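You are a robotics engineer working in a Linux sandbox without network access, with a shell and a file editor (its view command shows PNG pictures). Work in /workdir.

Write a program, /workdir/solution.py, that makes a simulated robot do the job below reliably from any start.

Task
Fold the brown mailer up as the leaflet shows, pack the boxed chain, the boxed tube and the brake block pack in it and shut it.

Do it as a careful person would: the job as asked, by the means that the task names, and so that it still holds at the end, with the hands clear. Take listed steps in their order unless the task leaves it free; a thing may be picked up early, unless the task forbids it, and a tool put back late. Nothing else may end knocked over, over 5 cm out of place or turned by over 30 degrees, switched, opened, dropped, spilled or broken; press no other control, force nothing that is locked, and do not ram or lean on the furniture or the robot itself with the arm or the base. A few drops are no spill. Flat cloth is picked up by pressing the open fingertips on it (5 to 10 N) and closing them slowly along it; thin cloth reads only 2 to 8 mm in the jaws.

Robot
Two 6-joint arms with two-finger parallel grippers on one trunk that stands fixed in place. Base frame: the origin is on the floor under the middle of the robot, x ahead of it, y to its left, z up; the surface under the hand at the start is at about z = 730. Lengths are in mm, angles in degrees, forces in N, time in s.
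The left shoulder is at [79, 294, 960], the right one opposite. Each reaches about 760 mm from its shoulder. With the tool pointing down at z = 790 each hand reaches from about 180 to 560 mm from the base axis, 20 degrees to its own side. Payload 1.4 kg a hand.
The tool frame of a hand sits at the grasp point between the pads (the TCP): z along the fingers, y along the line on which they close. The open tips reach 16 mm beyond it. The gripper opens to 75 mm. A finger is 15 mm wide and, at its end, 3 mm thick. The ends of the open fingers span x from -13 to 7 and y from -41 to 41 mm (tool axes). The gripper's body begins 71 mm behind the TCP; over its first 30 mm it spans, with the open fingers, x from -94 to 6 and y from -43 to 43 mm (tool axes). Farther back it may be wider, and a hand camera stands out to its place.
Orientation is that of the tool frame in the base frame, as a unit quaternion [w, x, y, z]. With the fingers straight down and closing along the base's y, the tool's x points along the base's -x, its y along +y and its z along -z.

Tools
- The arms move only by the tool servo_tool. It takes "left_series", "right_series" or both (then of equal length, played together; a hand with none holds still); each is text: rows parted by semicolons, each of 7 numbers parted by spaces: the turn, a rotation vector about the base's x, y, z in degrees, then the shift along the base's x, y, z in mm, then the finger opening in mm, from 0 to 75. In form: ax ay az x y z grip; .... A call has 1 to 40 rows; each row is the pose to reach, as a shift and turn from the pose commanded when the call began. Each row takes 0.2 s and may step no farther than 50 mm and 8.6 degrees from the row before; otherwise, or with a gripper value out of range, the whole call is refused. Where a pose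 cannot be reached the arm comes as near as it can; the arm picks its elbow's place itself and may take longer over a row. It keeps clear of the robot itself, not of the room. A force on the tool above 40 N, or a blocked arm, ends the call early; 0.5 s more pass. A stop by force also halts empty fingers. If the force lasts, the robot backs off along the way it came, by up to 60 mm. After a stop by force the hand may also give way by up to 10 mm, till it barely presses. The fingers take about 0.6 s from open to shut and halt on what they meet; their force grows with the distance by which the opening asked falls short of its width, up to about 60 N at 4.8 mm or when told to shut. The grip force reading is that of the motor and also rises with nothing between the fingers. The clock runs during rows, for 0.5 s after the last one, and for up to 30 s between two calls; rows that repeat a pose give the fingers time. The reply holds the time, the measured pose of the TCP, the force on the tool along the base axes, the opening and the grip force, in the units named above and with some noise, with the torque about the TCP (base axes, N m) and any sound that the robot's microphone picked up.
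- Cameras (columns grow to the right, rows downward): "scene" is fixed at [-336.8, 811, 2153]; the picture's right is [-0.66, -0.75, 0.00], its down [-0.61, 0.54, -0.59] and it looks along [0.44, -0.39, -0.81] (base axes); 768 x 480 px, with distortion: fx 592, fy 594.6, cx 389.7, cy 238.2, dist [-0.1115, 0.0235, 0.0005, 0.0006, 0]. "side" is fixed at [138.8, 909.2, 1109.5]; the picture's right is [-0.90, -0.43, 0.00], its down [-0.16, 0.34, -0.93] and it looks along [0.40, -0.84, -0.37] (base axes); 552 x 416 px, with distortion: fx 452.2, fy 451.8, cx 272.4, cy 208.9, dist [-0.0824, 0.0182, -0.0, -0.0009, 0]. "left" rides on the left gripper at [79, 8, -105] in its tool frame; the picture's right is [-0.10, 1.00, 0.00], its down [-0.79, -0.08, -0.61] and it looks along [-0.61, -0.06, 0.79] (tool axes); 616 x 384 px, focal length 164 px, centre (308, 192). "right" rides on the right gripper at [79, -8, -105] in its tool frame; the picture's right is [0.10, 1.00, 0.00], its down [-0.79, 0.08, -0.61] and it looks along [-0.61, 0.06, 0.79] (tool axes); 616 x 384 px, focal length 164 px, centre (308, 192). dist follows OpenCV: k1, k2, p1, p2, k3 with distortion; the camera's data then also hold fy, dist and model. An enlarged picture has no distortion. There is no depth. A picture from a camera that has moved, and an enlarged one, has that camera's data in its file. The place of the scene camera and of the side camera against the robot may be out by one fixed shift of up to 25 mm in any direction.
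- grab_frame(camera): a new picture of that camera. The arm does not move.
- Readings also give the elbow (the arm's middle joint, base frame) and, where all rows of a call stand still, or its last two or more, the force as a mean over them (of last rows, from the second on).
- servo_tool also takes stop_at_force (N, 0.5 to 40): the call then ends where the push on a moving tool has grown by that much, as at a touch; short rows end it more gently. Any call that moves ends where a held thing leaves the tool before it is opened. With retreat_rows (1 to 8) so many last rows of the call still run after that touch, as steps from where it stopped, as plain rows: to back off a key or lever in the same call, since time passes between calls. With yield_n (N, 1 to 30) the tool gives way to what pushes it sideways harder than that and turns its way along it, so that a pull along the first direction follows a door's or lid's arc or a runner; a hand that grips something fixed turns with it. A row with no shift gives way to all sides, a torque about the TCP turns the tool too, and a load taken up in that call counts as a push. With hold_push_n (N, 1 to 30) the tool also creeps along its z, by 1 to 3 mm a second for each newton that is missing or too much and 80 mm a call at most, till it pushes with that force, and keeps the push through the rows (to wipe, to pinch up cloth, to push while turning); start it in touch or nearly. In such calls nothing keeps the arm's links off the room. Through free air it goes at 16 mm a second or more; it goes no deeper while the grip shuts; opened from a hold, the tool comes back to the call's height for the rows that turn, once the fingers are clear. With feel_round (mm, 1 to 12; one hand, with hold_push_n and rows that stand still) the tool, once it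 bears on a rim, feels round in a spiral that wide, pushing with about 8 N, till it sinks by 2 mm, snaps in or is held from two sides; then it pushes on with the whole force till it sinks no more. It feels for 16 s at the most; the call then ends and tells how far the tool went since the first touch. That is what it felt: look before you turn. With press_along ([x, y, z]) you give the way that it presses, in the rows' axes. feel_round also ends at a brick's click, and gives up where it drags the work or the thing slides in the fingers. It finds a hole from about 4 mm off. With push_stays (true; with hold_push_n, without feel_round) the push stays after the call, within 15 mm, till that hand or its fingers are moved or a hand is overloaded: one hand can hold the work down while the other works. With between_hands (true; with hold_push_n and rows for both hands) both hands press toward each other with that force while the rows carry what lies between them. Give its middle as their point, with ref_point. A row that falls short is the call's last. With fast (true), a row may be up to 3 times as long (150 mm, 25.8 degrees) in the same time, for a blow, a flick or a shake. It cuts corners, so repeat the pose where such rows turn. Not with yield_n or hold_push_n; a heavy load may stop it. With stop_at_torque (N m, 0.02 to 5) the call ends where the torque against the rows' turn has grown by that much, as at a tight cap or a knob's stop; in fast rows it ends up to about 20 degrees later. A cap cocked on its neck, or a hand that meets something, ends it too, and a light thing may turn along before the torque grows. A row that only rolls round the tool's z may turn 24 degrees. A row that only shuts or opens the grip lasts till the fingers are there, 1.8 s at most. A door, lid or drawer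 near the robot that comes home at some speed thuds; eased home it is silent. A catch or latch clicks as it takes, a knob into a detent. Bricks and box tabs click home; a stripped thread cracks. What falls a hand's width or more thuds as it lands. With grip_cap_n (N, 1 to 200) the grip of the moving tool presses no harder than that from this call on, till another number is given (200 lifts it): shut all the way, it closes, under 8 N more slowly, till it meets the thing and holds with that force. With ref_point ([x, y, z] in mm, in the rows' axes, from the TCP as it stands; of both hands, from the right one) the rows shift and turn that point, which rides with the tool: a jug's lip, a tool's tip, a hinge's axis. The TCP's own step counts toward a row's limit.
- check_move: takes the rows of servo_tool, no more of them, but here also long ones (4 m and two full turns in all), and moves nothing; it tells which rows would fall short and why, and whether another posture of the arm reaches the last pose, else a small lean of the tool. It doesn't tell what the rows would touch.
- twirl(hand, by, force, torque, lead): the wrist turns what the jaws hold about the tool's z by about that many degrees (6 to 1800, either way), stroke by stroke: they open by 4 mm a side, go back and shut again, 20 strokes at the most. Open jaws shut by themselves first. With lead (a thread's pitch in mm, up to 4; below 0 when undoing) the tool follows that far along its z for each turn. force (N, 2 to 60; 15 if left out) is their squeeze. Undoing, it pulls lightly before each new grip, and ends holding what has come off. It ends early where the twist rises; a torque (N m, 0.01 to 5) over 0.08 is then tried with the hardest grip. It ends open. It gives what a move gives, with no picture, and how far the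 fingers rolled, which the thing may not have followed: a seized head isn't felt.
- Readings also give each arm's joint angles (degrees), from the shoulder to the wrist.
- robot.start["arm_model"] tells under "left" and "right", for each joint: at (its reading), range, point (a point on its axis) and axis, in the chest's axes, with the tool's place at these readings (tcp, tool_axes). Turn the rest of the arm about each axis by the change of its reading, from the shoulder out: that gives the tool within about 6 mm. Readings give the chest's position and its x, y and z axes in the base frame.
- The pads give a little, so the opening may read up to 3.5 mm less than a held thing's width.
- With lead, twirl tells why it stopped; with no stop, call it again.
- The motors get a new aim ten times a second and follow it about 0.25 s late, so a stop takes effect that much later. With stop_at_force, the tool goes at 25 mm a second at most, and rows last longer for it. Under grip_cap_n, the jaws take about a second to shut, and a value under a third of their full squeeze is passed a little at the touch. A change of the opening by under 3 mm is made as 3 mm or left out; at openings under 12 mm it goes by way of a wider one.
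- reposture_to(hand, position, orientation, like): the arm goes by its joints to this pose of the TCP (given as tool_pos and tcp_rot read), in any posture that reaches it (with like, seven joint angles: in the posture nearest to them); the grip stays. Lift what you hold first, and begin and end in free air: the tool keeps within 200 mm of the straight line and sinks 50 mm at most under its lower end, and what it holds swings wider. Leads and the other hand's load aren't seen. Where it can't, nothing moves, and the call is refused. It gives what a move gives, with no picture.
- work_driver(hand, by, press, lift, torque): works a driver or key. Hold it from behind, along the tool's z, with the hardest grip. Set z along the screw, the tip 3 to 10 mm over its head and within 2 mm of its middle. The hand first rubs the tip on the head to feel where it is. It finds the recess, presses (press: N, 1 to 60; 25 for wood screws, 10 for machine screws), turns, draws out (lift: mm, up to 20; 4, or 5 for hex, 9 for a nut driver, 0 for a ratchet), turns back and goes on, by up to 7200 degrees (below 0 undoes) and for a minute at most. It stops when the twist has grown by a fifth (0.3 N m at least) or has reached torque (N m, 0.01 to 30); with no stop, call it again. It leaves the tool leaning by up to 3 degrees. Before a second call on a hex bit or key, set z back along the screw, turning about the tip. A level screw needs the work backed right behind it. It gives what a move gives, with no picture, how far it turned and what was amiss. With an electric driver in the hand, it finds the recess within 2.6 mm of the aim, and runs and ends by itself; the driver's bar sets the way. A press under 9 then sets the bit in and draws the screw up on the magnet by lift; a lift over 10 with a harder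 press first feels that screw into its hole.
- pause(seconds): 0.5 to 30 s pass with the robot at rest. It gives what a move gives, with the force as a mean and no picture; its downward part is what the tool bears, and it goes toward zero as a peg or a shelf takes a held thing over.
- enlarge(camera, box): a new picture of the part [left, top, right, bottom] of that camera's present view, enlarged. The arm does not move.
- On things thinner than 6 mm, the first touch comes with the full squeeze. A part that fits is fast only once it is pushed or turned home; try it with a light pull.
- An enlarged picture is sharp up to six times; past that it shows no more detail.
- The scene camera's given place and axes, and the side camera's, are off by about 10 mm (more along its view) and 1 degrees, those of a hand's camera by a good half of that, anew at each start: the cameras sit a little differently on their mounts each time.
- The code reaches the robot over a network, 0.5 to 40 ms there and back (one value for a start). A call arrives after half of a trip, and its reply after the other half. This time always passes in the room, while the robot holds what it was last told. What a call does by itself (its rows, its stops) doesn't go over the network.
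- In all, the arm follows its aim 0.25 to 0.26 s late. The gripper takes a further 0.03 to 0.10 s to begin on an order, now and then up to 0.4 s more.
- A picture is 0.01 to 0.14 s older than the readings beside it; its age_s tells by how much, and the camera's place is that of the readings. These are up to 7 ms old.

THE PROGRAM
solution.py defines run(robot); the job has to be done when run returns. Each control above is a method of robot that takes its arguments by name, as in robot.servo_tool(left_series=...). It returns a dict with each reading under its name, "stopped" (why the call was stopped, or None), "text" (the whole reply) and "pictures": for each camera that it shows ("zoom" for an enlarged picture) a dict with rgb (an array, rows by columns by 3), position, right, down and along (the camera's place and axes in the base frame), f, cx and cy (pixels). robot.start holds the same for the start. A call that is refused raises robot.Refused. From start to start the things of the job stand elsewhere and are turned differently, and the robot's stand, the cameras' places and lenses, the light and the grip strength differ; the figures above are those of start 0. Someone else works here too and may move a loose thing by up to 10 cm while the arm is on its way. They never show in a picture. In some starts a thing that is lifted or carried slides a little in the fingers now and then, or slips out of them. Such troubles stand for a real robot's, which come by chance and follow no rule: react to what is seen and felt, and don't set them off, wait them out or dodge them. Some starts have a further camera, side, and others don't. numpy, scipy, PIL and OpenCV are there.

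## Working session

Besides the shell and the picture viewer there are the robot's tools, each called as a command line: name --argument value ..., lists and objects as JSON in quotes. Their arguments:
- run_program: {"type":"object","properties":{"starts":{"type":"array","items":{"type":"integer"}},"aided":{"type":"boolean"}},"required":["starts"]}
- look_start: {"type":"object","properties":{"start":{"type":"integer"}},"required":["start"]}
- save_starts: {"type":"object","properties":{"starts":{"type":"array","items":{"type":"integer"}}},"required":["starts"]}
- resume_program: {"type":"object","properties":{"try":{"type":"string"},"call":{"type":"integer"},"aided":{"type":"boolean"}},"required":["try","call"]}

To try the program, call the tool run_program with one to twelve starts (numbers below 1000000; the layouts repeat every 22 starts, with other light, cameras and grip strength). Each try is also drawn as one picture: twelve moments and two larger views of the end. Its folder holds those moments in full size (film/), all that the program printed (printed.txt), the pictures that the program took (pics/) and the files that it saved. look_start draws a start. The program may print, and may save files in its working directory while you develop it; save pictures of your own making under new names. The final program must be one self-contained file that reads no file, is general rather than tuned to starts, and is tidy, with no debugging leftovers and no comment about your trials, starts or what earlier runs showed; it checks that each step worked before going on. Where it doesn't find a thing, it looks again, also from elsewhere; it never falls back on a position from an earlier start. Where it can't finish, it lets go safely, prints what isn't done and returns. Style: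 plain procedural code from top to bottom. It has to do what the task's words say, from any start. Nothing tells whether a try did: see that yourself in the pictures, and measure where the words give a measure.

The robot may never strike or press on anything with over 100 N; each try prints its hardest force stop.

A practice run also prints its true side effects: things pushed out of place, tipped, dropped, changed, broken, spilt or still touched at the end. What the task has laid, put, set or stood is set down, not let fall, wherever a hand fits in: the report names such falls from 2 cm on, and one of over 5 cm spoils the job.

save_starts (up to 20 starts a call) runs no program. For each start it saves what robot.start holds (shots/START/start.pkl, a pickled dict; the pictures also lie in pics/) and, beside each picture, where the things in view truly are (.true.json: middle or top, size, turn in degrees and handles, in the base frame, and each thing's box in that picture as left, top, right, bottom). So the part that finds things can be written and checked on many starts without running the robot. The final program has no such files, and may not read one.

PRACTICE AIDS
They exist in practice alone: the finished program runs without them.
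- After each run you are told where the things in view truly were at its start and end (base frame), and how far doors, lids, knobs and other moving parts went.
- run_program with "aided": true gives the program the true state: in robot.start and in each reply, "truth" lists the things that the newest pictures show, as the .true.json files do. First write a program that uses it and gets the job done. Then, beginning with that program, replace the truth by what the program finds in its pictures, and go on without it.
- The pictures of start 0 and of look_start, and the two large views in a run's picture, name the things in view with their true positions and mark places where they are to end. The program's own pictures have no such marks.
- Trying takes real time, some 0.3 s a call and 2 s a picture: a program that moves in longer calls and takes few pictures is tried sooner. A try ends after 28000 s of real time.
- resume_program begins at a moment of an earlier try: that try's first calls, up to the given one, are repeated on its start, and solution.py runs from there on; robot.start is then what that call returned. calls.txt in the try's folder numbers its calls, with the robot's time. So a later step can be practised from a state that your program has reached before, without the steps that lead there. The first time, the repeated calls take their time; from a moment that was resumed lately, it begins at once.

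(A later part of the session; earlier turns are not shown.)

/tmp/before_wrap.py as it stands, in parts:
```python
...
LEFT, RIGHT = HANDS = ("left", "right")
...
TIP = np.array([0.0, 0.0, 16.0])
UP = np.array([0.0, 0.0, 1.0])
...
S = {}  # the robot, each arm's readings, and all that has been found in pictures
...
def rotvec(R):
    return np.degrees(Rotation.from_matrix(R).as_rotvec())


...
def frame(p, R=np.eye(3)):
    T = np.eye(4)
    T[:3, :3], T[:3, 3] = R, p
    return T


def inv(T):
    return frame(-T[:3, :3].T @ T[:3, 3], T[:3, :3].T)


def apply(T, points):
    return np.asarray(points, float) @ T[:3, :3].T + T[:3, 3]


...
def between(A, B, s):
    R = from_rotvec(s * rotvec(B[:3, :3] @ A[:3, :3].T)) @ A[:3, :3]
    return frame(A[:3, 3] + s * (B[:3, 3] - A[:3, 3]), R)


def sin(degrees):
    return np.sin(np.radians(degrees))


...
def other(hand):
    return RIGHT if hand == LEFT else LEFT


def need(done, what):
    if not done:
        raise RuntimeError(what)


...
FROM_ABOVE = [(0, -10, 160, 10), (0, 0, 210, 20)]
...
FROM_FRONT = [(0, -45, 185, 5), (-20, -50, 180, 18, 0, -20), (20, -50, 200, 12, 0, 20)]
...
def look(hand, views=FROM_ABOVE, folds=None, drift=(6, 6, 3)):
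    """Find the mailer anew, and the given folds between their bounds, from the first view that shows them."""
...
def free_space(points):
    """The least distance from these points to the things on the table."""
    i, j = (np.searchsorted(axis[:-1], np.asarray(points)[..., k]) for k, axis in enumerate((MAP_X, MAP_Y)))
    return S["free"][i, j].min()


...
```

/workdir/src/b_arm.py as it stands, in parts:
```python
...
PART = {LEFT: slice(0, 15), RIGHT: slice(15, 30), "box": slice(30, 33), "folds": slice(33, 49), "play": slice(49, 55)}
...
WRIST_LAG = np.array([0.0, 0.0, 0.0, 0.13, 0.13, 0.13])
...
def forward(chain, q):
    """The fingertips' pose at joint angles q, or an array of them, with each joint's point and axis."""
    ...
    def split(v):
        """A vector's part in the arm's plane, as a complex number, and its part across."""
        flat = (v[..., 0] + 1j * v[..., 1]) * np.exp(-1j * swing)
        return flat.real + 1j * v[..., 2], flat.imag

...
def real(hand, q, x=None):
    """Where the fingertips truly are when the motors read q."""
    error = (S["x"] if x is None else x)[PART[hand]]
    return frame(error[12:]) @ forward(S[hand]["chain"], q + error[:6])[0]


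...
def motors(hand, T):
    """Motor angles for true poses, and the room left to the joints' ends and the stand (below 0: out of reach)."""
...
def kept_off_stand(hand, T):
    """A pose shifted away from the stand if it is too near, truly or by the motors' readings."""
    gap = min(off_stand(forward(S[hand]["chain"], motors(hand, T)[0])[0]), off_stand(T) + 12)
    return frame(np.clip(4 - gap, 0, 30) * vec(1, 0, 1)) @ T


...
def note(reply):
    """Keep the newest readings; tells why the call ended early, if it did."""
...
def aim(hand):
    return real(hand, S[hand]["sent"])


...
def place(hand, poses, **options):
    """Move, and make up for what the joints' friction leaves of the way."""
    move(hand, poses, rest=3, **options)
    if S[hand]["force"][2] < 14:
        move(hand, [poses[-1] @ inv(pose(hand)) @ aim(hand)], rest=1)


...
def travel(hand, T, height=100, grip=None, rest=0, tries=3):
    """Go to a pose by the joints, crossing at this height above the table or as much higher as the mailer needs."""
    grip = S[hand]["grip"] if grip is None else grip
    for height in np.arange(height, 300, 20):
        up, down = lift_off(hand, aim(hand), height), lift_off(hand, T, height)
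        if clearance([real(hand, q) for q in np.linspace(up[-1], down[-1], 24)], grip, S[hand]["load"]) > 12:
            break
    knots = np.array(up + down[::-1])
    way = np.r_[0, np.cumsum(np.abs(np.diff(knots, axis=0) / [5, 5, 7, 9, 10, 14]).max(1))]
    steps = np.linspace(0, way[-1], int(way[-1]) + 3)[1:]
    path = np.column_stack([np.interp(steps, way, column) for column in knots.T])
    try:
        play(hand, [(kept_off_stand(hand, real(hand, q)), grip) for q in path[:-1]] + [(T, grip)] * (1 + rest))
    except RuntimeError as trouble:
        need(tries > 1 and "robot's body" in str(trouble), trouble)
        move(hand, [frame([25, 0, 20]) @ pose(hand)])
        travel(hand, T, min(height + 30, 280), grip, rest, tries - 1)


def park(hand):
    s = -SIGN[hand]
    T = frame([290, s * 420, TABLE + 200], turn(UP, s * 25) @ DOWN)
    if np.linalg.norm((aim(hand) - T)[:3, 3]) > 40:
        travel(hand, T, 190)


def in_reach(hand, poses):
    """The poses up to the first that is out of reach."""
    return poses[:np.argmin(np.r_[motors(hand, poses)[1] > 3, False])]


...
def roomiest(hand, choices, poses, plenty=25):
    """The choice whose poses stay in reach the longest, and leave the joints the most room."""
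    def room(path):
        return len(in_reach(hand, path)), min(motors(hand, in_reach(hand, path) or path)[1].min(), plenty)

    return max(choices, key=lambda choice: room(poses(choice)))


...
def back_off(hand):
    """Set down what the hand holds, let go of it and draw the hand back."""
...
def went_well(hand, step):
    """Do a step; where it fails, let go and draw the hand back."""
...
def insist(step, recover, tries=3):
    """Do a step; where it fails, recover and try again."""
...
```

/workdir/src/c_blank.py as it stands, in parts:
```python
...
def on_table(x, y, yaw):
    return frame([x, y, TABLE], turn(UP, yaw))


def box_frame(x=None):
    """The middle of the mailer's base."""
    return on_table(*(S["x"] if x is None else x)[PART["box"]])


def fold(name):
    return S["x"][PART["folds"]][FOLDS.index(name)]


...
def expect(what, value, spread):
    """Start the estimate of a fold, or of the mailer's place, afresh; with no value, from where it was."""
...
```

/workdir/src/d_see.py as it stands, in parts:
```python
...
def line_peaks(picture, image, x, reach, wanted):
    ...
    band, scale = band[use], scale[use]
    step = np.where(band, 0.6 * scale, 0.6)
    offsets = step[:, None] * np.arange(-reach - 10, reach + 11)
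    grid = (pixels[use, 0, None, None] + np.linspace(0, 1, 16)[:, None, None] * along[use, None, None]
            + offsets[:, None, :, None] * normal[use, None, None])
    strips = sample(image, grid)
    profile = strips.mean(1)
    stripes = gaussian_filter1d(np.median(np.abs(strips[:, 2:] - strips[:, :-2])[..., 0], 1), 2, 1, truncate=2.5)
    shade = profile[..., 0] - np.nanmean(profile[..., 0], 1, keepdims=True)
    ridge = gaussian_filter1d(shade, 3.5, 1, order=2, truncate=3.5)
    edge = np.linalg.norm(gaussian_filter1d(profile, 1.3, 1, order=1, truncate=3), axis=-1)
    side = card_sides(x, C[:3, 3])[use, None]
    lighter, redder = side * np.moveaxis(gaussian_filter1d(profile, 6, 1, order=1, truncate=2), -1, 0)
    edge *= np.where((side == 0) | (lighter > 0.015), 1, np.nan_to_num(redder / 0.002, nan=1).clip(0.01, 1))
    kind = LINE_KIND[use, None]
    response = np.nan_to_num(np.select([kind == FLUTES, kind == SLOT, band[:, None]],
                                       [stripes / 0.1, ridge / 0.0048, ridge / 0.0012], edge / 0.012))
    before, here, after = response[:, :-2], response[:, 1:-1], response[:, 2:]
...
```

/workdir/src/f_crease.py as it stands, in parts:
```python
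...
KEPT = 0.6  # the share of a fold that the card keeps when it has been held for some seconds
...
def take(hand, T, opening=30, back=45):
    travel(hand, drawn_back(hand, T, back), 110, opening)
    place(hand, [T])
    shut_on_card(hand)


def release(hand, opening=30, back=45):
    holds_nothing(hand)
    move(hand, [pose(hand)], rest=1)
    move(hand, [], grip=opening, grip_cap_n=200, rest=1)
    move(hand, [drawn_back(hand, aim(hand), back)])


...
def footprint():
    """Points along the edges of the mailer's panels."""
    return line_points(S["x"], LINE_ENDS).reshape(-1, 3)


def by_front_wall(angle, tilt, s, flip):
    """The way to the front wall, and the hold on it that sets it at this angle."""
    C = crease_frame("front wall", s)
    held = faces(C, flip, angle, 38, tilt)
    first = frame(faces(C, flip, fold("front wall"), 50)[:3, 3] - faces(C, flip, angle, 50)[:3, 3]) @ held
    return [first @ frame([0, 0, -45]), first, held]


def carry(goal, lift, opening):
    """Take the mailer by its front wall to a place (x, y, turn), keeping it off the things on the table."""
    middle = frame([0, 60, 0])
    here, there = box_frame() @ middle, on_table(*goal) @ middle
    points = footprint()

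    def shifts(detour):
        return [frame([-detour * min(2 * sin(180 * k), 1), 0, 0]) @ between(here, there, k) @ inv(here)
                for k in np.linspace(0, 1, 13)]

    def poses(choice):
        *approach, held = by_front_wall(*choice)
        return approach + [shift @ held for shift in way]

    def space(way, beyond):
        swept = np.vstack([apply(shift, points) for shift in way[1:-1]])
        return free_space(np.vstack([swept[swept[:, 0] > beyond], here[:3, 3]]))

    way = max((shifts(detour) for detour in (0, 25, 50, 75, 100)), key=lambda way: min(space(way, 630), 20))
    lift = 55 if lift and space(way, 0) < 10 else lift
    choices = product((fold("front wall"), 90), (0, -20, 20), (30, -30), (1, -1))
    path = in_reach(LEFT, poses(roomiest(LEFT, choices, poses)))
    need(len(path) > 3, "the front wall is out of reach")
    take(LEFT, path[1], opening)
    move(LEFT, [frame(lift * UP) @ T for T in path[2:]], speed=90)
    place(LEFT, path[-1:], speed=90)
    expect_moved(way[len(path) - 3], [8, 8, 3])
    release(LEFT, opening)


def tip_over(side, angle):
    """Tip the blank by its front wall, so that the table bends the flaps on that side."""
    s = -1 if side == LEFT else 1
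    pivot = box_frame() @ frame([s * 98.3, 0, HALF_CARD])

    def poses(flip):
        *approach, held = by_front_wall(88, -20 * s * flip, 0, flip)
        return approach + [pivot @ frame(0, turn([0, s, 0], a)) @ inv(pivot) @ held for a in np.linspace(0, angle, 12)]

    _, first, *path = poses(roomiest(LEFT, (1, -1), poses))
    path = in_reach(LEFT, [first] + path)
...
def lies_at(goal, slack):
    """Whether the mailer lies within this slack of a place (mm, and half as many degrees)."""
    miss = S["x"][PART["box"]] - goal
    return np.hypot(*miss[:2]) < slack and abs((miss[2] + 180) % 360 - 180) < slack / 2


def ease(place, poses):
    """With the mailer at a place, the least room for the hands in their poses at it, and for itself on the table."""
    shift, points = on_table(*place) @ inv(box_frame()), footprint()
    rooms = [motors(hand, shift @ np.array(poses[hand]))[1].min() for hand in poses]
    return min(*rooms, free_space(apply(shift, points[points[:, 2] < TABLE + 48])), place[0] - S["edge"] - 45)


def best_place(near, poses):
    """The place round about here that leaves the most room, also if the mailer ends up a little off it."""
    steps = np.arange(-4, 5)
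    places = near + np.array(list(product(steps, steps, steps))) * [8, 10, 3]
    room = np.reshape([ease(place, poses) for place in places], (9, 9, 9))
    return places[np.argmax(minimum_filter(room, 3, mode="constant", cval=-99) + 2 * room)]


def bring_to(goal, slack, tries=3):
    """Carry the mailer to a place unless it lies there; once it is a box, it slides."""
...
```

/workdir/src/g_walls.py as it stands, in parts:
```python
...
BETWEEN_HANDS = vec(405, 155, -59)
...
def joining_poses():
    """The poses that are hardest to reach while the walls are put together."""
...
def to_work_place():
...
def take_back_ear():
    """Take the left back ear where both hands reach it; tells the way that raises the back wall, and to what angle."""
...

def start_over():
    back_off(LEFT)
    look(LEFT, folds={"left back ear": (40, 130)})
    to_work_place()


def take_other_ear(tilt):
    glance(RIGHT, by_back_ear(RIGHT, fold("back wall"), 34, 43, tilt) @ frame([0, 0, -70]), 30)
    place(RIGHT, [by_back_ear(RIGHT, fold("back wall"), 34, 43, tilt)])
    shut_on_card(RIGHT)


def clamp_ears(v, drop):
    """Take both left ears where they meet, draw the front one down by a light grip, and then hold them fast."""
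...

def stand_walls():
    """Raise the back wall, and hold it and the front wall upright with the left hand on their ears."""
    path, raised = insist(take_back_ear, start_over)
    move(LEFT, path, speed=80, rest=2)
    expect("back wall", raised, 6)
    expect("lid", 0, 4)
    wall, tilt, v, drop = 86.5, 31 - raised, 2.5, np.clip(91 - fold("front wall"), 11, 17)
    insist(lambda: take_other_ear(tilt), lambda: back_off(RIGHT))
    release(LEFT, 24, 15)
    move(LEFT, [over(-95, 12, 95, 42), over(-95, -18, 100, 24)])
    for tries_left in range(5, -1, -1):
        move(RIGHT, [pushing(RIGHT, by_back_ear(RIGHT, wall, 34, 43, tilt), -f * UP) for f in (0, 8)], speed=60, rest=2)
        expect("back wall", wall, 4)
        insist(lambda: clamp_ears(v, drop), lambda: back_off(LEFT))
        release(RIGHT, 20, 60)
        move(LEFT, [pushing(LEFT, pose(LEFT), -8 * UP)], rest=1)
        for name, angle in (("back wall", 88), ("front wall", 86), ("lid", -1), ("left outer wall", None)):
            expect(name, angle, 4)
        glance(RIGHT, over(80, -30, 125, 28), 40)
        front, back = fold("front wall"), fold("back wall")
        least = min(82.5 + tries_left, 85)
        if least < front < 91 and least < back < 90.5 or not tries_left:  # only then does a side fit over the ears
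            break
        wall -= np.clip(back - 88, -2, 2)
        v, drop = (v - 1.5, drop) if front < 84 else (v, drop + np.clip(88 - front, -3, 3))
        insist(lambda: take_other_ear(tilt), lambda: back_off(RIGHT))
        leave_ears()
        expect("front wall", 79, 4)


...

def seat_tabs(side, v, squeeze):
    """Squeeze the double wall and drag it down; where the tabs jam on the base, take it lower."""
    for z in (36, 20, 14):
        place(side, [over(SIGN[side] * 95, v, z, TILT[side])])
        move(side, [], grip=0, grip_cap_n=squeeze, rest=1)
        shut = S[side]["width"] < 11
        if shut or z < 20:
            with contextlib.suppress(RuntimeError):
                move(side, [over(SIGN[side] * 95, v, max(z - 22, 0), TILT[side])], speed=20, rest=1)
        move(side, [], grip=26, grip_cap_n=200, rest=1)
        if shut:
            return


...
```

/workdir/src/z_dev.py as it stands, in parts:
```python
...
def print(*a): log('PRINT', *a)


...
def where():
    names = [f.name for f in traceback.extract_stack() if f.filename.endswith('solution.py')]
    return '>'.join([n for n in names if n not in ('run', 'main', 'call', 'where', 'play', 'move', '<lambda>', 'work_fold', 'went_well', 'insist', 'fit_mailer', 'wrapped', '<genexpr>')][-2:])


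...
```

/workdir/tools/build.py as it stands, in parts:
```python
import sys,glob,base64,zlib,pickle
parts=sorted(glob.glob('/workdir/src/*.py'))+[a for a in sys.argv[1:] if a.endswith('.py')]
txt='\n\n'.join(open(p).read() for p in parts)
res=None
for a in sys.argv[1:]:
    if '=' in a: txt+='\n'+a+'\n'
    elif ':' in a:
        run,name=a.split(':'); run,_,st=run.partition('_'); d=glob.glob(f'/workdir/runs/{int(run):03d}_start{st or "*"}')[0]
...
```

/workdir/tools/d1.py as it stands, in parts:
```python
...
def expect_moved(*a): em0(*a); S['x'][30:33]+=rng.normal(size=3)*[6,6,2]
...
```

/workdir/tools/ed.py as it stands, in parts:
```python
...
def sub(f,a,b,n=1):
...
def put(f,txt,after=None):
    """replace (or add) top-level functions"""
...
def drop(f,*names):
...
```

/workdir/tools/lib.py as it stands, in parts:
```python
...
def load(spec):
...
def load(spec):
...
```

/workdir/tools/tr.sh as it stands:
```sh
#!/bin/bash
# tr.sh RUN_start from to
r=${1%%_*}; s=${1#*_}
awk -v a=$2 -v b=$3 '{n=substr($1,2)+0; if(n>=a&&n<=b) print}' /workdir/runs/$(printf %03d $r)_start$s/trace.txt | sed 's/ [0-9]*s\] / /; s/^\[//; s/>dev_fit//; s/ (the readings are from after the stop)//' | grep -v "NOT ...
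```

View /workdir/v/a.png

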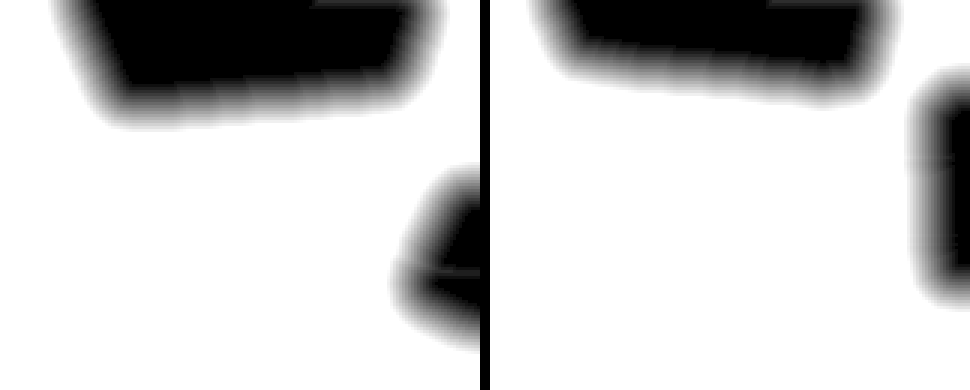

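```bash
cd /workdir && W=130 tools/tr.sh 97_85 150 164; echo; W=130 tools/tr.sh 97_85 292 305; echo;  W=130 tools/tr.sh 97_78 366 380; cat tools/drylib.py | head -60
```

```text
150 fit look l ok 116/144:0.28 err-14,12,1 RFE=92
150 fit look l ok 125/153:0.26 err-14,12,1
150 MARK crease_front real 443 M350,295,-85 BW=-0 FW=79 LFE=88 RFE=91
151 take>travel l @15,-75,81 z-20,1 F-1,0,2 w29.8 g0
152 take>place l @1,-69,39 z-20,2 F1,-3,2 w29.8 g0
153 take>place l @1,-68,38 z-20,2 F-1,-4,1 w29.8 g0
154 take>shut_on_card l @0,-65,38 z-20,2 F0,1,2 w2.6 g52 M348,294,-86 FW=88
155 crease_sides>tip_over l @-89,-60,109 z45,2 F5,-2,4 w2.1 g52 M349,360,-86,t37 BW=0 FW=92 LBE=19 LIW=2 LOW=32 LWT=2
156 tip_over>wait l @-89,-60,109 z45,2 F4,-2,4 w2.1 g51
157 STOPPED tip_over>keep stopped in row 14 (left hand): the force on the tool passed its limit at 49 N; the commanded pose is now
157 crease_sides>tip_over l @-6,-61,53 z-18,2 F1,0,5 w1.9 g52 M354,307,-82 BW=1 FW=84 LBE=8 LOW=15 LWT=1
158 STOPPED back_off>keep stopped in row 3 (left hand): the force on the tool changed by as much as was asked; the commanded pose 
158 crease_sides>back_off l @-6,-61,53 z-18,2 F-1,-4,2 w1.9 g51
159 crease_sides>back_off l @-6,-61,53 z-18,2 F-1,-4,2 w1.9 g51
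160 crease_sides>back_off l @-6,-61,54 z-18,2 F0,-1,1 w20.0 g0 FW=79
161 crease_sides>back_off l @10,-62,100 z-19,2 F-2,0,-3 w20.0 g0
162 look>travel l @0,-9,160 z0,10 F1,-5,-2 w75.0 g0 LIW=1
163 fit look l ok 103/145:0.23 err-15,13,2 !LBE-0/8 !LOW0/15
163 fit look l ok 114/158:0.24 err-15,13,2 LOW=16 !LBE-0/8
164 take>travel l @44,-72,83 z-20,-1 F0,0,2 w29.4 g0

292 stand_walls>release r @96,-20,80 z-1,44 F-2,5,-2 w20.0 g0
293 stand_walls l @-94,4,8 z0,43 F-1,-4,11 w2.2 g51
294 stand_walls>glance r @81,-28,127 z0,28 F3,-5,0 w40.0 g0 BW=89 FW=88
295 fit glance r ok 77/112:0.21 err-9,15,2 FW=89 BW=89 LOW=29
295 MARK stand_walls real 925 M411,109,-72 BW=89 FW=88 LBE=91 LFE=91 LIW=1 LOW=30 LWT=1 RFE=90
296 roll_side>wrap_side r @225,-23,55 z0,18 F0,0,3 w0.0 g39
297 roll_side>wrap_side r @109,-20,99 z0,29 F3,-2,2 w52.8 g0 RBE=90 RIW=14 ROW=90 RWT=20
298 roll_side>wrap_side r @76,-19,38 z0,29 F0,1,6 w46.7 g0 RIW=28 RWT=99
299 roll_side>wrap_side r @91,-18,21 z0,29 F2,-4,20 w15.0 g26 RIW=99 RWT=72
300 STOPPED wrap_side>keep stopped in row 1 (left hand): the force on the tool passed its limit at 58 N; the commanded pose is now
300 roll_side>wrap_side r @95,-16,22 z0,29 F1,-2,6 w8.6 g32 M411,110,-72 FW=87 RIW=110 RWT=70
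301 roll_side>wrap_side l @-95,4,10 z-1,44 F2,0,4 w2.2 g51
302 join_walls>roll_side r @95,-17,21 z0,29 F-2,2,4 w25.8 g0 RIW=109
303 seat_tabs>place r @94,-10,36 z0,28 F1,-5,0 w25.8 g0
304 seat_tabs>place r @96,-10,36 z0,28 F-2,3,1 w25.8 g0
305 roll_side>seat_tabs r @96,-10,35 z0,28 F0,0,0 w9.0 g18 RIW=110

366 roll_side>wrap_side l @-77,-21,36 z1,22 F0,1,5 w46.2 g0 LIW=28 LWT=99
367 STOPPED wrap_side>keep stopped in row 21 (left hand): the held thing left the tool; the commanded pose is now the measured one
367 roll_side>wrap_side l @-95,-21,11 z0,23 F0,-1,0 w13.2 g0 M428,174,-59 LIW=109 LWT=69
368 roll_side>wrap_side r @95,-1,9 z0,26 F1,-4,5 w8.8 g36
369 roll_side>wrap_side l @-94,-20,11 z0,23 F-1,-1,0 w9.0 g14 LIW=110 LWT=70
370 join_walls>roll_side l @-95,-21,11 z0,23 F-1,0,0 w26.0 g0 LIW=109
371 seat_tabs>place l @-96,-8,36 z0,22 F1,0,-3 w26.0 g0
372 seat_tabs>place l @-96,-11,35 z0,22 F2,3,-2 w26.0 g0
373 roll_side>seat_tabs l @-95,-11,35 z0,22 F1,1,0 w8.8 g25 M428,175,-59 LIW=110
374 STOPPED seat_tabs>keep stopped in row 7 (left hand): the force on the tool passed its limit at 43 N; the commanded pose is now
374 NOTE heard click, click
374 roll_side>seat_tabs l @-95,-9,31 z-1,22 F-4,-6,6 w9.0 g26 M428,175,-60 FW=88 LIW=95 LWT=85
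375 roll_side>seat_tabs r @94,0,10 z0,26 F0,0,0 w8.8 g36
376 roll_side>seat_tabs l @-96,-11,29 z-1,22 F-1,-2,3 w26.0 g0 FW=89
377 join_walls>release l @-98,-12,27 z-1,22 F0,-1,1 w26.0 g0
378 join_walls>release l @-98,-12,26 z-1,22 F-3,-4,2 w30.0 g0
379 join_walls>release l @-96,-43,97 z0,21 F-1,1,-2 w30.0 g0
380 join_walls>release r @94,0,10 z0,26 F0,0,1 w8.8 g36
# dry run: perfect tracking, no pictures; ROOM collects min joint room per primitive
exec(open('/workdir/tools/lib.py').read())
exec(open('/workdir/tools/model.py').read().replace('def check(','def mcheck(').replace('def save(','def msave('))
ROOM={}; GAPS=False
def where():
    names=[f.name for f in traceback.extract_stack() if '/src/' in f.filename]
    return '>'.join([n for n in names if n not in ('run','main','play','move','<lambda>','work_fold','place','raise_flap','bring_to','went_well','insist','raise_back_ear')][1:3])
def play(h,P,**o):
    w=where(); q,room=motors(h,[T for T,_ in P]); ROOM[w]=min(ROOM.get(w,99),round(room.min())); DEV['rows']=DEV.get('rows',0)+len(P)+2.5
    if GAPS:
        cs=[mcheck({h:P[j],other(h):(aim(other(h)),S[other(h)]['grip'])}) for j in sorted(set(list(range(0,len(P),5))+[len(P)-1]))]
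        ROOM['GAP '+w]=min(ROOM.get('GAP '+w,99),min(int(c.split('GAP')[1]) for c in cs)-18)
        if any('PLATE' in c for c in cs): ROOM['PLATE '+w]=0
    S[h].update(sent=q[-1],joints=q[-1],grip=P[-1][1],width=68 if o.get('grip_cap_n')==10 and 'pinch' in w else max(P[-1][1],2.2))
def fit_mailer(*a): return True
def photo(h,box=None): return dict(hand=h)
def scan_fold(*a): pass
def see_fingertips(h): return True
def need(done,what):
    if not done and "missed" not in what and "click" not in what and "slipped off" not in what: raise RuntimeError(what)
def wait(t): DEV['rows']=DEV.get('rows',0)+5*t
EDGE_X=[x-38 for x in [240,353,165,335,270,270,220,265,208,235,235,230,230,268,200,240,240,255,205,185]]
def map_table(p): S['free']=np.full((len(MAP_X),len(MAP_Y)),99.)
def tight(n=6):
    r={k:v for k,v in ROOM.items() if v<n}; ROOM.clear(); return r
import builtins; print=builtins.print
def cartons_show(p): return False
```

```bash
cd /workdir && cat tools/lib.py | head -30; cat > tools/c2.py <<'EOF'
exec(open('/workdir/tools/lib.py').read())
import builtins,glob,pickle,sys
for f in sorted(glob.glob('/workdir/runs/09[357]_*/mark_crease_sides.pkl')):
    n,s=pickle.load(open(f,'rb')); S.clear(); S.update(s)
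    goal=best_place(BETWEEN_HANDS,joining_poses())
    middle = frame([0, 60, 0]); here, there = box_frame() @ middle, on_table(*goal) @ middle; points = footprint()
    def shifts(detour): return [frame([-detour * min(2 * sin(180 * k), 1), 0, 0]) @ between(here, there, k) @ inv(here) for k in np.linspace(0, 1, 13)]
    def poses(choice):
        *approach, held = by_front_wall(*choice); return approach + [shift @ held for shift in way]
    def space(way, beyond):
        swept = np.vstack([apply(shift, points) for shift in way[1:-1]]); return free_space(np.vstack([swept[swept[:, 0] > beyond], here[:3, 3]]))
    out=[]
    for d in (0,25,50,75,100):
        way=shifts(d); ch=roomiest(LEFT, product((fold("front wall"), 90), (0, -20, 20), (30, -30), (1, -1)), poses)
        out.append(f'{space(way,630):.0f}/{space(way,0):.0f}/{len(in_reach(LEFT,poses(ch)))}')
    builtins.print(f.split('/')[3],I_(S['x'][30:33]),I_(goal),f'{free_space(points):.0f}',*out)
EOF
python3 tools/c2.py
```

```text
import glob,pickle,json,sys
for _p in sorted(glob.glob('/workdir/src/*.py')): exec(compile(open(_p).read(),_p,'exec'))
class FakeRobot:
    def __init__(s,n): s.start=pickle.load(open(f'/workdir/shots/{n}/start.pkl','rb'))
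def truth_of(n):
    T={}
    for f in glob.glob(f'/workdir/shots/{n}/pics/*.true.json'):
        for t in json.load(open(f))['things']: T[t['name']]=t
    return T
def log(*a): print(*a)
import builtins; print=builtins.print
def load(spec):
    run,name=spec.split(':'); run,_,s=run.partition('_'); d=glob.glob(f'/workdir/runs/{int(run):03d}_start{s or "*"}')[0]; S.clear()
    if name.isdigit():
        states,free=pickle.load(open(f'{d}/states.pkl','rb')); S.update(pickle.loads(states[int(name)])[1]); S['free']=free
    else: S.update(pickle.load(open(f'{d}/mark_{name}.pkl','rb'))[1])
    return d
_load=load
def load(spec):
    d=_load(spec); upgrade(); return d
095_start23 360,309,-86 429,125,-62 224 143/42/15 162/50/15 159/62/15 157/70/15 235/81/4
095_start43 340,308,-88 397,145,-65 45 15/0/15 30/0/15 41/0/15 55/0/4 282/0/4
095_start44 351,302,-87 429,145,-62 115 64/10/15 75/14/15 89/18/15 104/22/15 114/29/4
095_start46 348,303,-89 397,125,-68 55 10/10/15 20/20/15 35/32/15 45/36/4 60/40/4
095_start48 360,302,-93 421,125,-65 104 40/15/15 51/21/15 65/28/15 73/39/15 87/46/4
095_start53 358,308,-93 413,125,-65 70 25/0/15 40/5/15 50/10/15 65/14/15 75/20/4
095_start54 364,302,-91 429,135,-62 76 29/29/15 43/43/15 58/58/15 68/68/15 83/83/4
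095_start55 362,306,-84 421,135,-62 75 42/42/15 57/57/15 66/66/15 81/81/15 92/92/4
095_start57 351,302,-88 429,135,-62 102 26/26/15 36/36/15 51/51/15 66/66/15 76/76/4
095_start58 355,313,-85 421,125,-65 90 35/35/15 45/45/15 60/60/15 70/70/15 85/76/4
095_start59 362,302,-89 429,125,-62 76 54/54/15 64/64/15 77/77/15 88/88/15 102/95/4
095_start60 360,298,-92 429,125,-65 85 51/51/15 65/65/15 75/75/15 90/90/15 99/99/4
097_start72 340,304,-96 397,125,-68 30 0/0/15 0/0/15 15/15/15 25/25/4 40/25/4
097_start78 355,310,-92 429,155,-59 138 72/72/15 87/87/15 98/98/15 112/112/4 127/127/4
097_start85 346,300,-91 397,125,-68 11 10/10/15 32/22/15 46/33/15 58/44/4 71/55/4
097_start86 361,301,-91 413,165,-59 65 20/20/15 35/35/15 45/45/15 60/60/15 70/70/4
```

```bash
cd /workdir && ls -d runs/08[0-9]_* runs/09[0-57]_* | wc -l; grep -h "STOPPED" runs/08[0-9]_*/log.txt runs/09*/log.txt | sed -E 's/^\[[^]]*\] STOPPED //; s/stopped in row [0-9]+ //; s/ at [0-9]+ N.*//; s/;.*//' | cut -c1-110 | sort | uniq -c | sort -rn | head -30; grep -h "passed its limit" runs/08[0-9]_*/log.txt runs/09*/log.txt | grep STOPPED | sed -E 's/.*STOPPED ([a-z_]*).*\((l|r)[a-z]* hand.* at ([0-9]+) N.*/\3 \1 \2/' | sort -rn | head -12 | tr '\n' ';'; python3 - <<'EOF'
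import pickle
c=pickle.load(open('/workdir/runs/097_start85/calls.pkl','rb'))
print({k:v for k,v in c[299][2].items() if 'stop' in k})
EOF
```

```text
76
     22 grab>keep (left hand): the held thing left the tool
     11 wrap_side>keep (left hand): the held thing left the tool
      9 press>keep (left hand): the force on the tool passed its limit
      9 pinch>keep (left hand): the force on the tool passed its limit
      7 wrap_side>keep (right hand): the held thing left the tool
      7 roll_side>keep (left hand): the held thing left the tool
      7 roll_side>keep (left hand): the force on the tool passed its limit
      6 wrap_side>keep (left hand): the force on the tool passed its limit
      5 go_through>keep (left hand): the held thing left the tool
      4 seat_tabs>keep (left hand): the force on the tool passed its limit
      4 roll_side>keep (right hand): the held thing left the tool
      4 place>keep (left hand): the force on the tool passed its limit
      2 wait>keep stopped (left hand): the force on the tool passed its limit
      2 travel>keep (right hand): the held thing left the tool
      2 bend>keep (left hand): the held thing left the tool
      1 travel>keep (left hand): the arm was blocked (arm near the robot's body)
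      1 tip_over>keep (left hand): the force on the tool passed its limit
      1 clamp_ears>keep (left hand): the force on the tool passed its limit
      1 back_off>keep (left hand): the force on the tool passed its limit
      1 back_off>keep (left hand): the force on the tool changed by as much as was asked
71 pinch l;58 wrap_side l;55 place l;54 wrap_side l;50 clamp_ears l;49 tip_over l;48 roll_side l;48 place l;47 seat_tabs l;47 place l;46 seat_tabs l;46 roll_side l;{'stopped': 'stopped in row 1 (left hand): the force on the tool passed its limit at 58 N (the readings are from after the stop); the commanded pose is now the measured one', 'stops so far': '2, the hardest at 58 N', 'stopped in row 1 (left hand)': 'the force on the tool passed its limit at 58 N (the readings are from after the stop); the commanded pose is now the measured one'}
```

```bash
cd /workdir && cat > /tmp/e.py <<'EOF'
import sys; sys.path.insert(0,'/workdir/tools')
from ed import *
put('f_crease','''def carry(goal, lift, opening):
    """Take the mailer by its front wall to a place (x, y, turn), keeping it off the things on the table."""
    middle = frame([0, 60, 0])
    here, there = box_frame() @ middle, on_table(*goal) @ middle
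    points = footprint()

    def route(detour):
        """The mailer's shifts on a way that bows toward the robot, and the hand's poses as far as it reaches them."""
        def poses(choice):
            *approach, held = by_front_wall(*choice)
            return approach + [shift @ held for shift in shifts]

        shifts = [frame([-detour * min(2 * sin(180 * k), 1), 0, 0]) @ between(here, there, k) @ inv(here)
                  for k in np.linspace(0, 1, 13)]
        choices = product((fold("front wall"), 90), (0, -20, 20), (30, -30), (1, -1))
        return shifts, in_reach(LEFT, poses(roomiest(LEFT, choices, poses)))

    def space(shifts, beyond):
        swept = np.vstack([apply(shift, points) for shift in shifts[1:-1]])
        return free_space(np.vstack([swept[swept[:, 0] > beyond], here[:3, 3]]))

    def worth(shifts, path):
        return min(len(path), 9), min(space(shifts, 630), 20)

    way, path = max((route(detour) for detour in (0, 25, 50, 62, 75, 100)), key=lambda each: worth(*each))
    lift = 55 if lift and space(way, 0) < 10 else lift
    need(len(path) > 3, "the front wall is out of reach")
    take(LEFT, path[1], opening)
    move(LEFT, [frame(lift * UP) @ T for T in path[2:]], speed=90)
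    place(LEFT, path[-1:], speed=90)
    expect_moved(way[len(path) - 3], [8, 8, 3])
    release(LEFT, opening)


def make_room(near, poses):
    """Bring the mailer to where the hands have room for their poses at it, unless they have that where it lies."""
    for slack in (8, 6, 4):
        best = best_place(near, poses())
        if ease(S["x"][PART["box"]], poses()) >= min(ease(best, poses()) - 5, 7):
            return
        bring_to(best, slack, 1)
    bring_to(best, 40, 2)
    need(lies_at(best, 60), "the mailer does not come between the hands")''')
put('b_arm','''def send(hand, joints, grips, options):
    """Send an arm through these joint angles and openings in one call; tells why that ended early, if it did."""
    arm = S[hand]
    start = forward(arm["chain"], arm["sent"])[0] @ frame(-TIP)
    path, lines = [arm["sent"], *joints], [np.zeros(7)]
    for i, grip in enumerate(grips):
        lead = WRIST_LAG * (path[i + 2] - path[i]) / 0.4 if i + 2 < len(path) else 0
        tcp = forward(arm["chain"], path[i + 1] + lead)[0] @ frame(-TIP)
        lines.append([*rotvec(tcp[:3, :3] @ start[:3, :3].T), *(tcp[:3, 3] - start[:3, 3]), np.clip(grip, 0, 75)])
    series = {hand + "_series": ";".join(" ".join(f"{n:.3f}" for n in line) for line in lines[1:])}
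    if (np.linalg.norm(np.diff(lines, axis=0)[:, :6].reshape(-1, 2, 3), axis=2) > [8.4, 49]).any():
        series["fast"] = True
    try:
        reply, partner = S["robot"].servo_tool(**series, **options), aim(other(hand))
    except S["robot"].Refused as refusal:
        raise RuntimeError(str(refusal)) from refusal
    arm.update(sent=path[-1], grip=lines[-1][6])
    why = note(reply)
    if why and S[other(hand)]["holding"] and not arm["holding"]:  # a stop takes the push off both hands
        move(other(hand), [partner], rest=1)
    return why


def play(hand, rows, jolts=2, **options):
    """Play rows of (pose, opening), going on after a jolt on the other hand or where pushed card leaves the fingers."""
    poses, grips = zip(*rows)
    (joints, room), done = motors(hand, poses), 0
    if room.min() < min(motors(hand, aim(hand))[1], 0) - 2:
        raise RuntimeError(f"the {hand} hand does not reach {poses[room.argmin()][:3, 3].round()}")
    while done < len(rows):
        why = send(hand, joints[done:done + 40], grips[done:done + 40], options) or ""
        row = re.search(r"row (\\d+)", why)
        done = min(done + (int(row[1]) if row else 40), len(rows))
        if jolts and f"({other(hand)} hand): the force" in why:
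            return play(hand, rows_through(hand, [poses[done - 1]], 40, grips[done - 1]) + rows[done:], jolts - 1, **options)
        need(not why or "left the tool" in why and not S[hand]["holding"], why)


def rows_through(hand, poses, speed, grip):
    rows, A = [], aim(hand)
    for B in poses:
        way = np.linalg.norm(B[:3, 3] - A[:3, 3]) / (0.2 * speed)
        swing = np.linalg.norm(rotvec(B[:3, :3] @ A[:3, :3].T)) / np.clip(speed / 15, 2.0, 6.0)
        joints = np.abs(np.diff(motors(hand, [A, B])[0], axis=0)).max() / max(speed / 12, 4.0)
        n = max(1, int(np.ceil(max(way, swing, joints) - 1e-6)))
        rows += [(between(A, B, (i + 1) / n), grip) for i in range(n)]
        A = B
    return rows


def move(hand, poses, speed=150, grip=None, rest=0, **options):
    """Go through the poses in straight lines, and stay for some rows."""
    grip = S[hand]["grip"] if grip is None else grip
    end = poses[-1] if poses else aim(hand)
    play(hand, rows_through(hand, poses, speed, grip) + [(end, grip)] * rest, **options)''', after='begin')
sub('b_arm','''            return play(hand, rows_through(hand, [poses[done - 1]], 40, grips[done - 1]) + rows[done:], jolts - 1, **options)
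''','''            gently_back = rows_through(hand, [poses[done - 1]], 40, grips[done - 1])
            return play(hand, gently_back + rows[done:], jolts - 1, **options)
''')
sub('g_walls','''            seat_tabs(side, v, squeeze)
''','''            went_well(side, lambda: seat_tabs(side, v, squeeze))
''')
drop('g_walls','start_over')
sub('g_walls','def stand_walls():','def hold_walls():')
sub('g_walls','path, raised = insist(take_back_ear, start_over)','path, raised = take_back_ear()')
put('g_walls','''def start_over():
    for hand in HANDS:
        back_off(hand)
    park(RIGHT)
    wall = fold("back wall")
    expect("back wall", KEPT * wall, 8)
    expect("front wall", min(fold("front wall"), 79), 4)
    look(LEFT, FROM_FRONT if wall > 45 else FROM_ABOVE, {"back wall": (0, 70), "left back ear": (40, 130)})
    to_work_place()


def stand_walls():
    insist(hold_walls, start_over)''', after='hold_walls')
sub('d_see','''    shade = profile[..., 0] - np.nanmean(profile[..., 0], 1, keepdims=True)
''','''    shade = profile[..., 0] - np.ma.masked_invalid(profile[..., 0]).mean(1, keepdims=True).filled(0)
''')
EOF
python3 /tmp/e.py && grep -n "^def " src/b_arm.py | sed -n 12,22p && python3 tools/d1.py 0 8 12 6 2>&1 | cut -c1-250; python3 - <<'EOF'
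import pickle,glob,collections
c=collections.Counter()
for f in glob.glob('/workdir/runs/0[5-9]*/calls.pkl'):
    for n,kw,r in pickle.load(open(f,'rb')):
        for k in r:
            if 'out of reach' in k: c[(k,str(type(r[k])),str(r[k])[:90])]+=1
print(c.most_common(4))
EOF
```

```text
128:def begin(robot):
139:def send(hand, joints, grips, options):
162:def play(hand, rows, jolts=2, **options):
178:def rows_through(hand, poses, speed, grip):
190:def move(hand, poses, speed=150, grip=None, rest=0, **options):
197:def wait(seconds):
201:def place(hand, poses, **options):
208:def lift_off(hand, T, height):
217:def travel(hand, T, height=100, grip=None, rest=0, tries=3):
236:def park(hand):
243:def in_reach(hand, poses):
0 943 {}
8 998 {}
12 973 {}
6 940 {}
[(('left hand out of reach, approached as far as the arm can', "<class 'str'>", "row 1 (row 1: the arm would meet the robot's body; short by 8.0 mm and 4.0 degrees)"), 1), (('left hand out of reach, approached as far as the arm can', "<class 'str'>", "row 9 (row 9: the arm would meet the robot's body; short by 8.0 mm and 1.0 degrees)"), 1), (('left hand out of reach, approached as far as the arm can', "<class 'str'>", "row 1 (row 1: the arm would meet the robot's body; short by 4.0 mm and 2.0 degrees)"), 1), (('left hand out of reach, approached as far as the arm can', "<class 'str'>", "row 1 (row 1: the arm would meet the robot's body; short by 19.0 mm and 10.0 degrees)"), 1)]
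```

```bash
cd /workdir && cat > exp/inj.py <<'EOF'
INJ = dict(a=1, b=1)
def inj_release(hand, *a, inner=release):
    if hand == RIGHT and INJ['a']:
        INJ['a'] = 0; raise RuntimeError('injected')
    return inner(hand, *a)
release = inj_release
def inj_send(hand, joints, grips, options, inner=send):
    if hand == RIGHT and INJ['b'] and not INJ['a'] and S[LEFT]['holding'] and len(grips) == 20:
        INJ['b'] = 0; inner(hand, joints[:9], grips[:9], options); log('injected jolt')
        return 'stopped in row 9 (left hand): the force on the tool passed its limit at 41 N'
    return inner(hand, joints, grips, options)
send = inj_send
EOF
python3 tools/build.py stand_walls,join_walls exp/inj.py 97_86:to_work_place
```

```text
resume 097_start86 233
```

resume_program --try "097_start86" --call 233 --aided true

```text
start 86: the program ran to its end; ended at 585 s after 43 calls; force stops 0; side effects: spares mailer left front ear is still touched; picture: runs/098_start86/film.png
truly, at the start (base frame, mm): brown mailer middle [402.0, 140.0, 731.0], turned -28.0 degrees; boxed chain middle [474.0, -193.0, 749.0], turned 92.0 degrees; brown mailer inside top [404.0, 144.0, 733.0], turned -28.0 degrees; boxed tube middle [392.0, -195.0, 755.0], turned 89.0 degrees; brake block pack middle [550.0, -192.0, 748.0], turned 91.0 degrees; bicycle spares board middle [472.0, -193.0, 734.0], turned 91.0 degrees; brown mailer left front ear middle [254.0, 119.0, 731.0], turned to -0.0 degrees (shut 90.0, open 0.0); brown mailer left outer wall middle [288.0, 201.0, 731.0], turned to -0.0 degrees (shut 90.0, open 0.0); brown mailer front wall middle [360.0, 61.0, 731.0], turned to 0.0 degrees (shut 90.0, open 0.0); brown mailer right front ear middle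 [468.0, 5.0, 731.0], turned to -0.0 degrees (shut 90.0, open 0.0); brown mailer left wall top middle [259.0, 217.0, 731.0], turned to -0.0 degrees (shut 90.0, open 0.0); brown mailer left inner wall middle [229.0, 232.0, 731.0], turned to -0.0 degrees (shut 90.0, open 0.0); brown mailer left back ear middle [337.0, 275.0, 731.0], turned to 0.0 degrees (shut 90.0, open 0.0); brown mailer back wall middle [444.0, 219.0, 731.0], turned to -0.0 degrees (shut 90.0, open 0.0); brown mailer right outer wall middle [516.0, 79.0, 731.0], turned to -0.0 degrees (shut 90.0, open 0.0); brown mailer right wall top middle [546.0, 63.0, 731.0], turned to 0.0 degrees (shut 90.0, open 0.0)
truly, at the end (base frame, mm): brown mailer middle [321.0, 136.0, 907.0], turned -124.0 degrees; boxed chain middle [474.0, -193.0, 749.0], turned 92.0 degrees; brown mailer inside top [324.0, 134.0, 905.0], turned -124.0 degrees; boxed tube middle [392.0, -195.0, 755.0], turned 89.0 degrees; brake block pack middle [550.0, -192.0, 748.0], turned 91.0 degrees; brown mailer left front ear middle [369.0, 205.0, 987.0], turned to 93.6 degrees (shut 90.0, open 0.0); brown mailer left outer wall middle [401.0, 231.0, 931.0], turned to 28.8 degrees (shut 90.0, open 0.0); brown mailer left wall top middle [428.0, 246.0, 944.0], turned to 1.0 degrees (shut 90.0, open 0.0); brown mailer front wall middle [295.0, 142.0, 984.0], turned to 51.5 degrees (shut 90.0, open 0.0); brown mailer left inner wall middle [455.0, 261.0, 957.0], turned to 1.1 degrees (shut 90.0, open 0.0); brown mailer left back ear middle [432.0, 178.0, 890.0], turned to 91.3 degrees (shut 90.0, open 0.0); brown mailer back wall middle [377.0, 106.0, 853.0], turned to 43.2 degrees (shut 90.0, open 0.0); brown mailer right front ear middle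 [263.0, 51.0, 964.0], turned to 89.1 degrees (shut 90.0, open 0.0); brown mailer left lid wing middle [511.0, 148.0, 848.0], turned to 1.2 degrees (shut 90.0, open 0.0); brown mailer right back ear middle [325.0, 23.0, 866.0], turned to 88.4 degrees (shut 90.0, open 0.0); brown mailer right outer wall middle [261.0, 26.0, 901.0], turned to 31.0 degrees (shut 90.0, open 0.0)
truly, parts that move: brown mailer left front ear turns from 90 (shut) to 0 (open) degrees: -0 at the start, -0.3 to 148.7 on the way, 93.6 at the end; brown mailer left outer wall turns from 90 (shut) to 0 (open) degrees: -0 at the start, -0 to 62.5 on the way, 28.8 at the end; brown mailer front wall turns from 90 (shut) to 0 (open) degrees: 0 at the start, 0 to 132 on the way, 51.5 at the end; brown mailer right front ear turns from 90 (shut) to 0 (open) degrees: -0 at the start, -0.2 to 150.4 on the way, 89.1 at the end; brown mailer left wall top turns from 90 (shut) to 0 (open) degrees: -0 at the start, -0 to 1.6 on the way, 1 at the end; brown mailer left inner wall turns from 90 (shut) to 0 (open) degrees: -0 at the start, -0 to 1.3 on the way, 1.1 at the end; brown mailer left back ear turns from 90 (shut) to 0 (open) degrees: 0 at the start, 0 to 155.4 on the way, 91.3 at the end; brown mailer back wall turns from 90 (shut) to 0 (open) degrees: -0 at the start, -0.1 to 76.9 on the way, 43.2 at the end
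```

```bash
cd /workdir && cp old/final_096.py solution.py; W=135 tools/tr.sh 98_86 250 272
```

```text
250 fit glance l ok 85/107:0.30 err-3,8,1 BW=86
251 inj_send>send l @-94,1,18 z0,44 F2,0,0 w28.0 g0
252 inj_send>send l @-93,2,19 z0,44 F-1,1,-4 w28.0 g0
253 inj_send>send l @-94,3,20 z0,44 F1,1,1 w2.7 g13 LFE=91
254 inj_send>send l @-95,6,7 z0,44 F-2,-4,13 w2.9 g10 M426,157,-62 RBE=88
255 inj_send>send l @-95,6,7 z0,44 F-6,-4,19 w2.2 g53
255 PRINT setback: injected
256 inj_send>send l @-94,6,8 z0,44 F-7,-5,18 w2.2 g53
257 inj_send>send l @-89,10,11 z0,45 F2,1,1 w20.2 g0 M426,158,-62 LFE=89 LOW=29
258 inj_send>send l @-92,-29,40 z0,43 F2,2,-4 w20.3 g0 FW=79
259 inj_send>send r @95,18,37 z-1,41 F0,-1,1 w1.9 g53
260 inj_send>send r @95,18,37 z-1,41 F0,0,0 w20.0 g0 M424,157,-62 FW=78
261 inj_send>send r @95,-15,71 z-1,41 F-1,6,-4 w20.0 g0
262 inj_send>send r @447,-402,199 z0,0 F5,3,1 w20.0 g0 BW=41
263 inj_send>send l @1,-44,185 z0,6 F-3,-3,-2 w1.9 g53 M424,64,-51,t57 BW=42 FW=58 LFE=102
264 fit look l FAILED 12/85:-0.32 31/89:-0.13 err-2,101,-10 BW=52 !FW79/58 !BW52/42 !LFE88/102
265 inj_send>send l @-20,-52,177 z0,17 F6,4,0 w1.9 g53 M388,80,-69,t52 BW=43 FW=52
266 fit look l FAILED 10/93:-0.35 21/82:-0.21 err34,85,8 !FW79/52 !BW52/43 !LFE88/102
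267 inj_send>send l @21,-49,199 z0,12 F-7,-5,-2 w1.9 g53 M453,89,-14,t59 FW=50 LFE=120
268 fit look l FAILED 17/84:-0.26 27/85:-0.15 err-31,76,-47 !FW79/50 !BW52/43 !LFE88/120
269 inj_send>send l @-40,-8,261 z9,9 F-2,-2,-4 w1.9 g53 M381,116,-93,t58 LFE=108
270 fit look l FAILED 7/73:-0.37 14/82:-0.29 err41,49,32 !FW79/50 !BW52/43 !LFE88/108
271 inj_send>send l @-56,-23,255 z11,11 F0,-1,-2 w1.9 g53 M400,126,-63,t57 LFE=117
272 fit look l FAILED 11/81:-0.36 31/85:-0.11 err22,39,2 !FW79/50 !BW52/43 !LFE88/117
```

```bash
cd /workdir && cat > /tmp/e.py <<'EOF'
import sys; sys.path.insert(0,'/workdir/tools')
from ed import *
sub('b_arm','''    try:
        play(hand, [(kept_off_stand(hand, real(hand, q)), grip) for q in path[:-1]] + [(T, grip)] * (1 + rest))
''','''    poses = [kept_off_stand(hand, real(hand, q)) for q in path[:-1]]
    grips = np.where(steps < way[len(up) - 1], max(grip, S[hand]["grip"]), grip)  # they close only once they are clear
    try:
        play(hand, list(zip(poses, grips)) + [(T, grip)] * (1 + rest))
''')
sub('b_arm','# they close only once they are clear','# no closing till it is clear')
sub('z_dev',"'where', 'play', 'move',","'where', 'play', 'send', 'inj_send', 'inj_release', 'move',")
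EOF
python3 /tmp/e.py; python3 tools/build.py stand_walls,join_walls exp/inj.py 97_86:to_work_place
```

```text
resume 097_start86 233
```

resume_program --try "097_start86" --call 233 --aided true

```text
start 86: the program ran to its end; ended at 710 s after 110 calls; force stops 0; side effects: none; picture: runs/099_start86/film.png
truly, at the start (base frame, mm): brown mailer middle [402.0, 140.0, 731.0], turned -28.0 degrees; boxed chain middle [474.0, -193.0, 749.0], turned 92.0 degrees; brown mailer inside top [404.0, 144.0, 733.0], turned -28.0 degrees; boxed tube middle [392.0, -195.0, 755.0], turned 89.0 degrees; brake block pack middle [550.0, -192.0, 748.0], turned 91.0 degrees; bicycle spares board middle [472.0, -193.0, 734.0], turned 91.0 degrees; brown mailer left front ear middle [254.0, 119.0, 731.0], turned to -0.0 degrees (shut 90.0, open 0.0); brown mailer left outer wall middle [288.0, 201.0, 731.0], turned to -0.0 degrees (shut 90.0, open 0.0); brown mailer front wall middle [360.0, 61.0, 731.0], turned to 0.0 degrees (shut 90.0, open 0.0); brown mailer right front ear middle [468.0, 5.0, 731.0], turned to -0.0 degrees (shut 90.0, open 0.0); brown mailer left wall top middle [259.0, 217.0, 731.0], turned to -0.0 degrees (shut 90.0, open 0.0); brown mailer left inner wall middle [229.0, 232.0, 731.0], turned to -0.0 degrees (shut 90.0, open 0.0); brown mailer left back ear middle [337.0, 275.0, 731.0], turned to 0.0 degrees (shut 90.0, open 0.0); brown mailer back wall middle [444.0, 219.0, 731.0], turned to -0.0 degrees (shut 90.0, open 0.0); brown mailer right outer wall middle [516.0, 79.0, 731.0], turned to -0.0 degrees (shut 90.0, open 0.0); brown mailer right wall top middle [546.0, 63.0, 731.0], turned to 0.0 degrees (shut 90.0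, open 0.0)
truly, at the end (base frame, mm): brown mailer middle [432.0, 157.0, 731.0], turned -64.0 degrees; boxed chain middle [474.0, -193.0, 749.0], turned 92.0 degrees; brown mailer inside top [436.0, 159.0, 733.0], turned -64.0 degrees; boxed tube middle [392.0, -195.0, 755.0], turned 89.0 degrees; brake block pack middle [550.0, -192.0, 748.0], turned 91.0 degrees; brown mailer tuck flap middle [488.0, 185.0, 934.0], turned to 0.0 degrees (shut 90.0, open 0.0); brown mailer lid middle [487.0, 184.0, 850.0], turned to 0.2 degrees (shut 90.0, open 0.0); brown mailer front wall middle [379.0, 131.0, 762.0], turned to 89.0 degrees (shut 90.0, open 0.0); brown mailer left lid wing middle [439.0, 282.0, 851.0], turned to 1.2 degrees (shut 90.0, open 0.0); brown mailer left wall top middle [391.0, 243.0, 793.0], turned to 81.7 degrees (shut 90.0, open 0.0); brown mailer right lid wing middle [535.0, 85.0, 851.0], turned to 1.2 degrees (shut 90.0, open 0.0); brown mailer right wall top middle [474.0, 72.0, 793.0], turned to 81.1 degrees (shut 90.0, open 0.0); brown mailer left front ear middle [361.0, 228.0, 761.0], turned to 89.5 degrees (shut 90.0, open 0.0); brown mailer left inner wall middle [392.0, 240.0, 763.0], turned to 97.6 degrees (shut 90.0, open 0.0); brown mailer right front ear middle [444.0, 57.0, 761.0], turned to 89.5 degrees (shut 90.0, open 0.0); brown mailer right inner wall middle [472.0, 75.0, 764.0], turned to 98.2 degrees (shut 90.0, open 0.0)
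truly, parts that move: brown mailer left front ear turns from 90 (shut) to 0 (open) degrees: -0 at the start, -0 to 92.3 on the way, 89.5 at the end; brown mailer left outer wall turns from 90 (shut) to 0 (open) degrees: -0 at the start, -0 to 90.4 on the way, 89.6 at the end; brown mailer front wall turns from 90 (shut) to 0 (open) degrees: 0 at the start, 0 to 90.1 on the way, 89 at the end; brown mailer right front ear turns from 90 (shut) to 0 (open) degrees: -0 at the start, -0 to 90.2 on the way, 89.5 at the end; brown mailer left wall top turns from 90 (shut) to 0 (open) degrees: -0 at the start, -0 to 99.6 on the way, 81.7 at the end; brown mailer left inner wall turns from 90 (shut) to 0 (open) degrees: -0 at the start, -0 to 110.6 on the way, 97.6 at the end; brown mailer left back ear turns from 90 (shut) to 0 (open) degrees: 0 at the start, 0 to 92.6 on the way, 89.5 at the end; brown mailer back wall turns from 90 (shut) to 0 (open) degrees: -0 at the start, -0 to 88.9 on the way, 88.9 at the end
```

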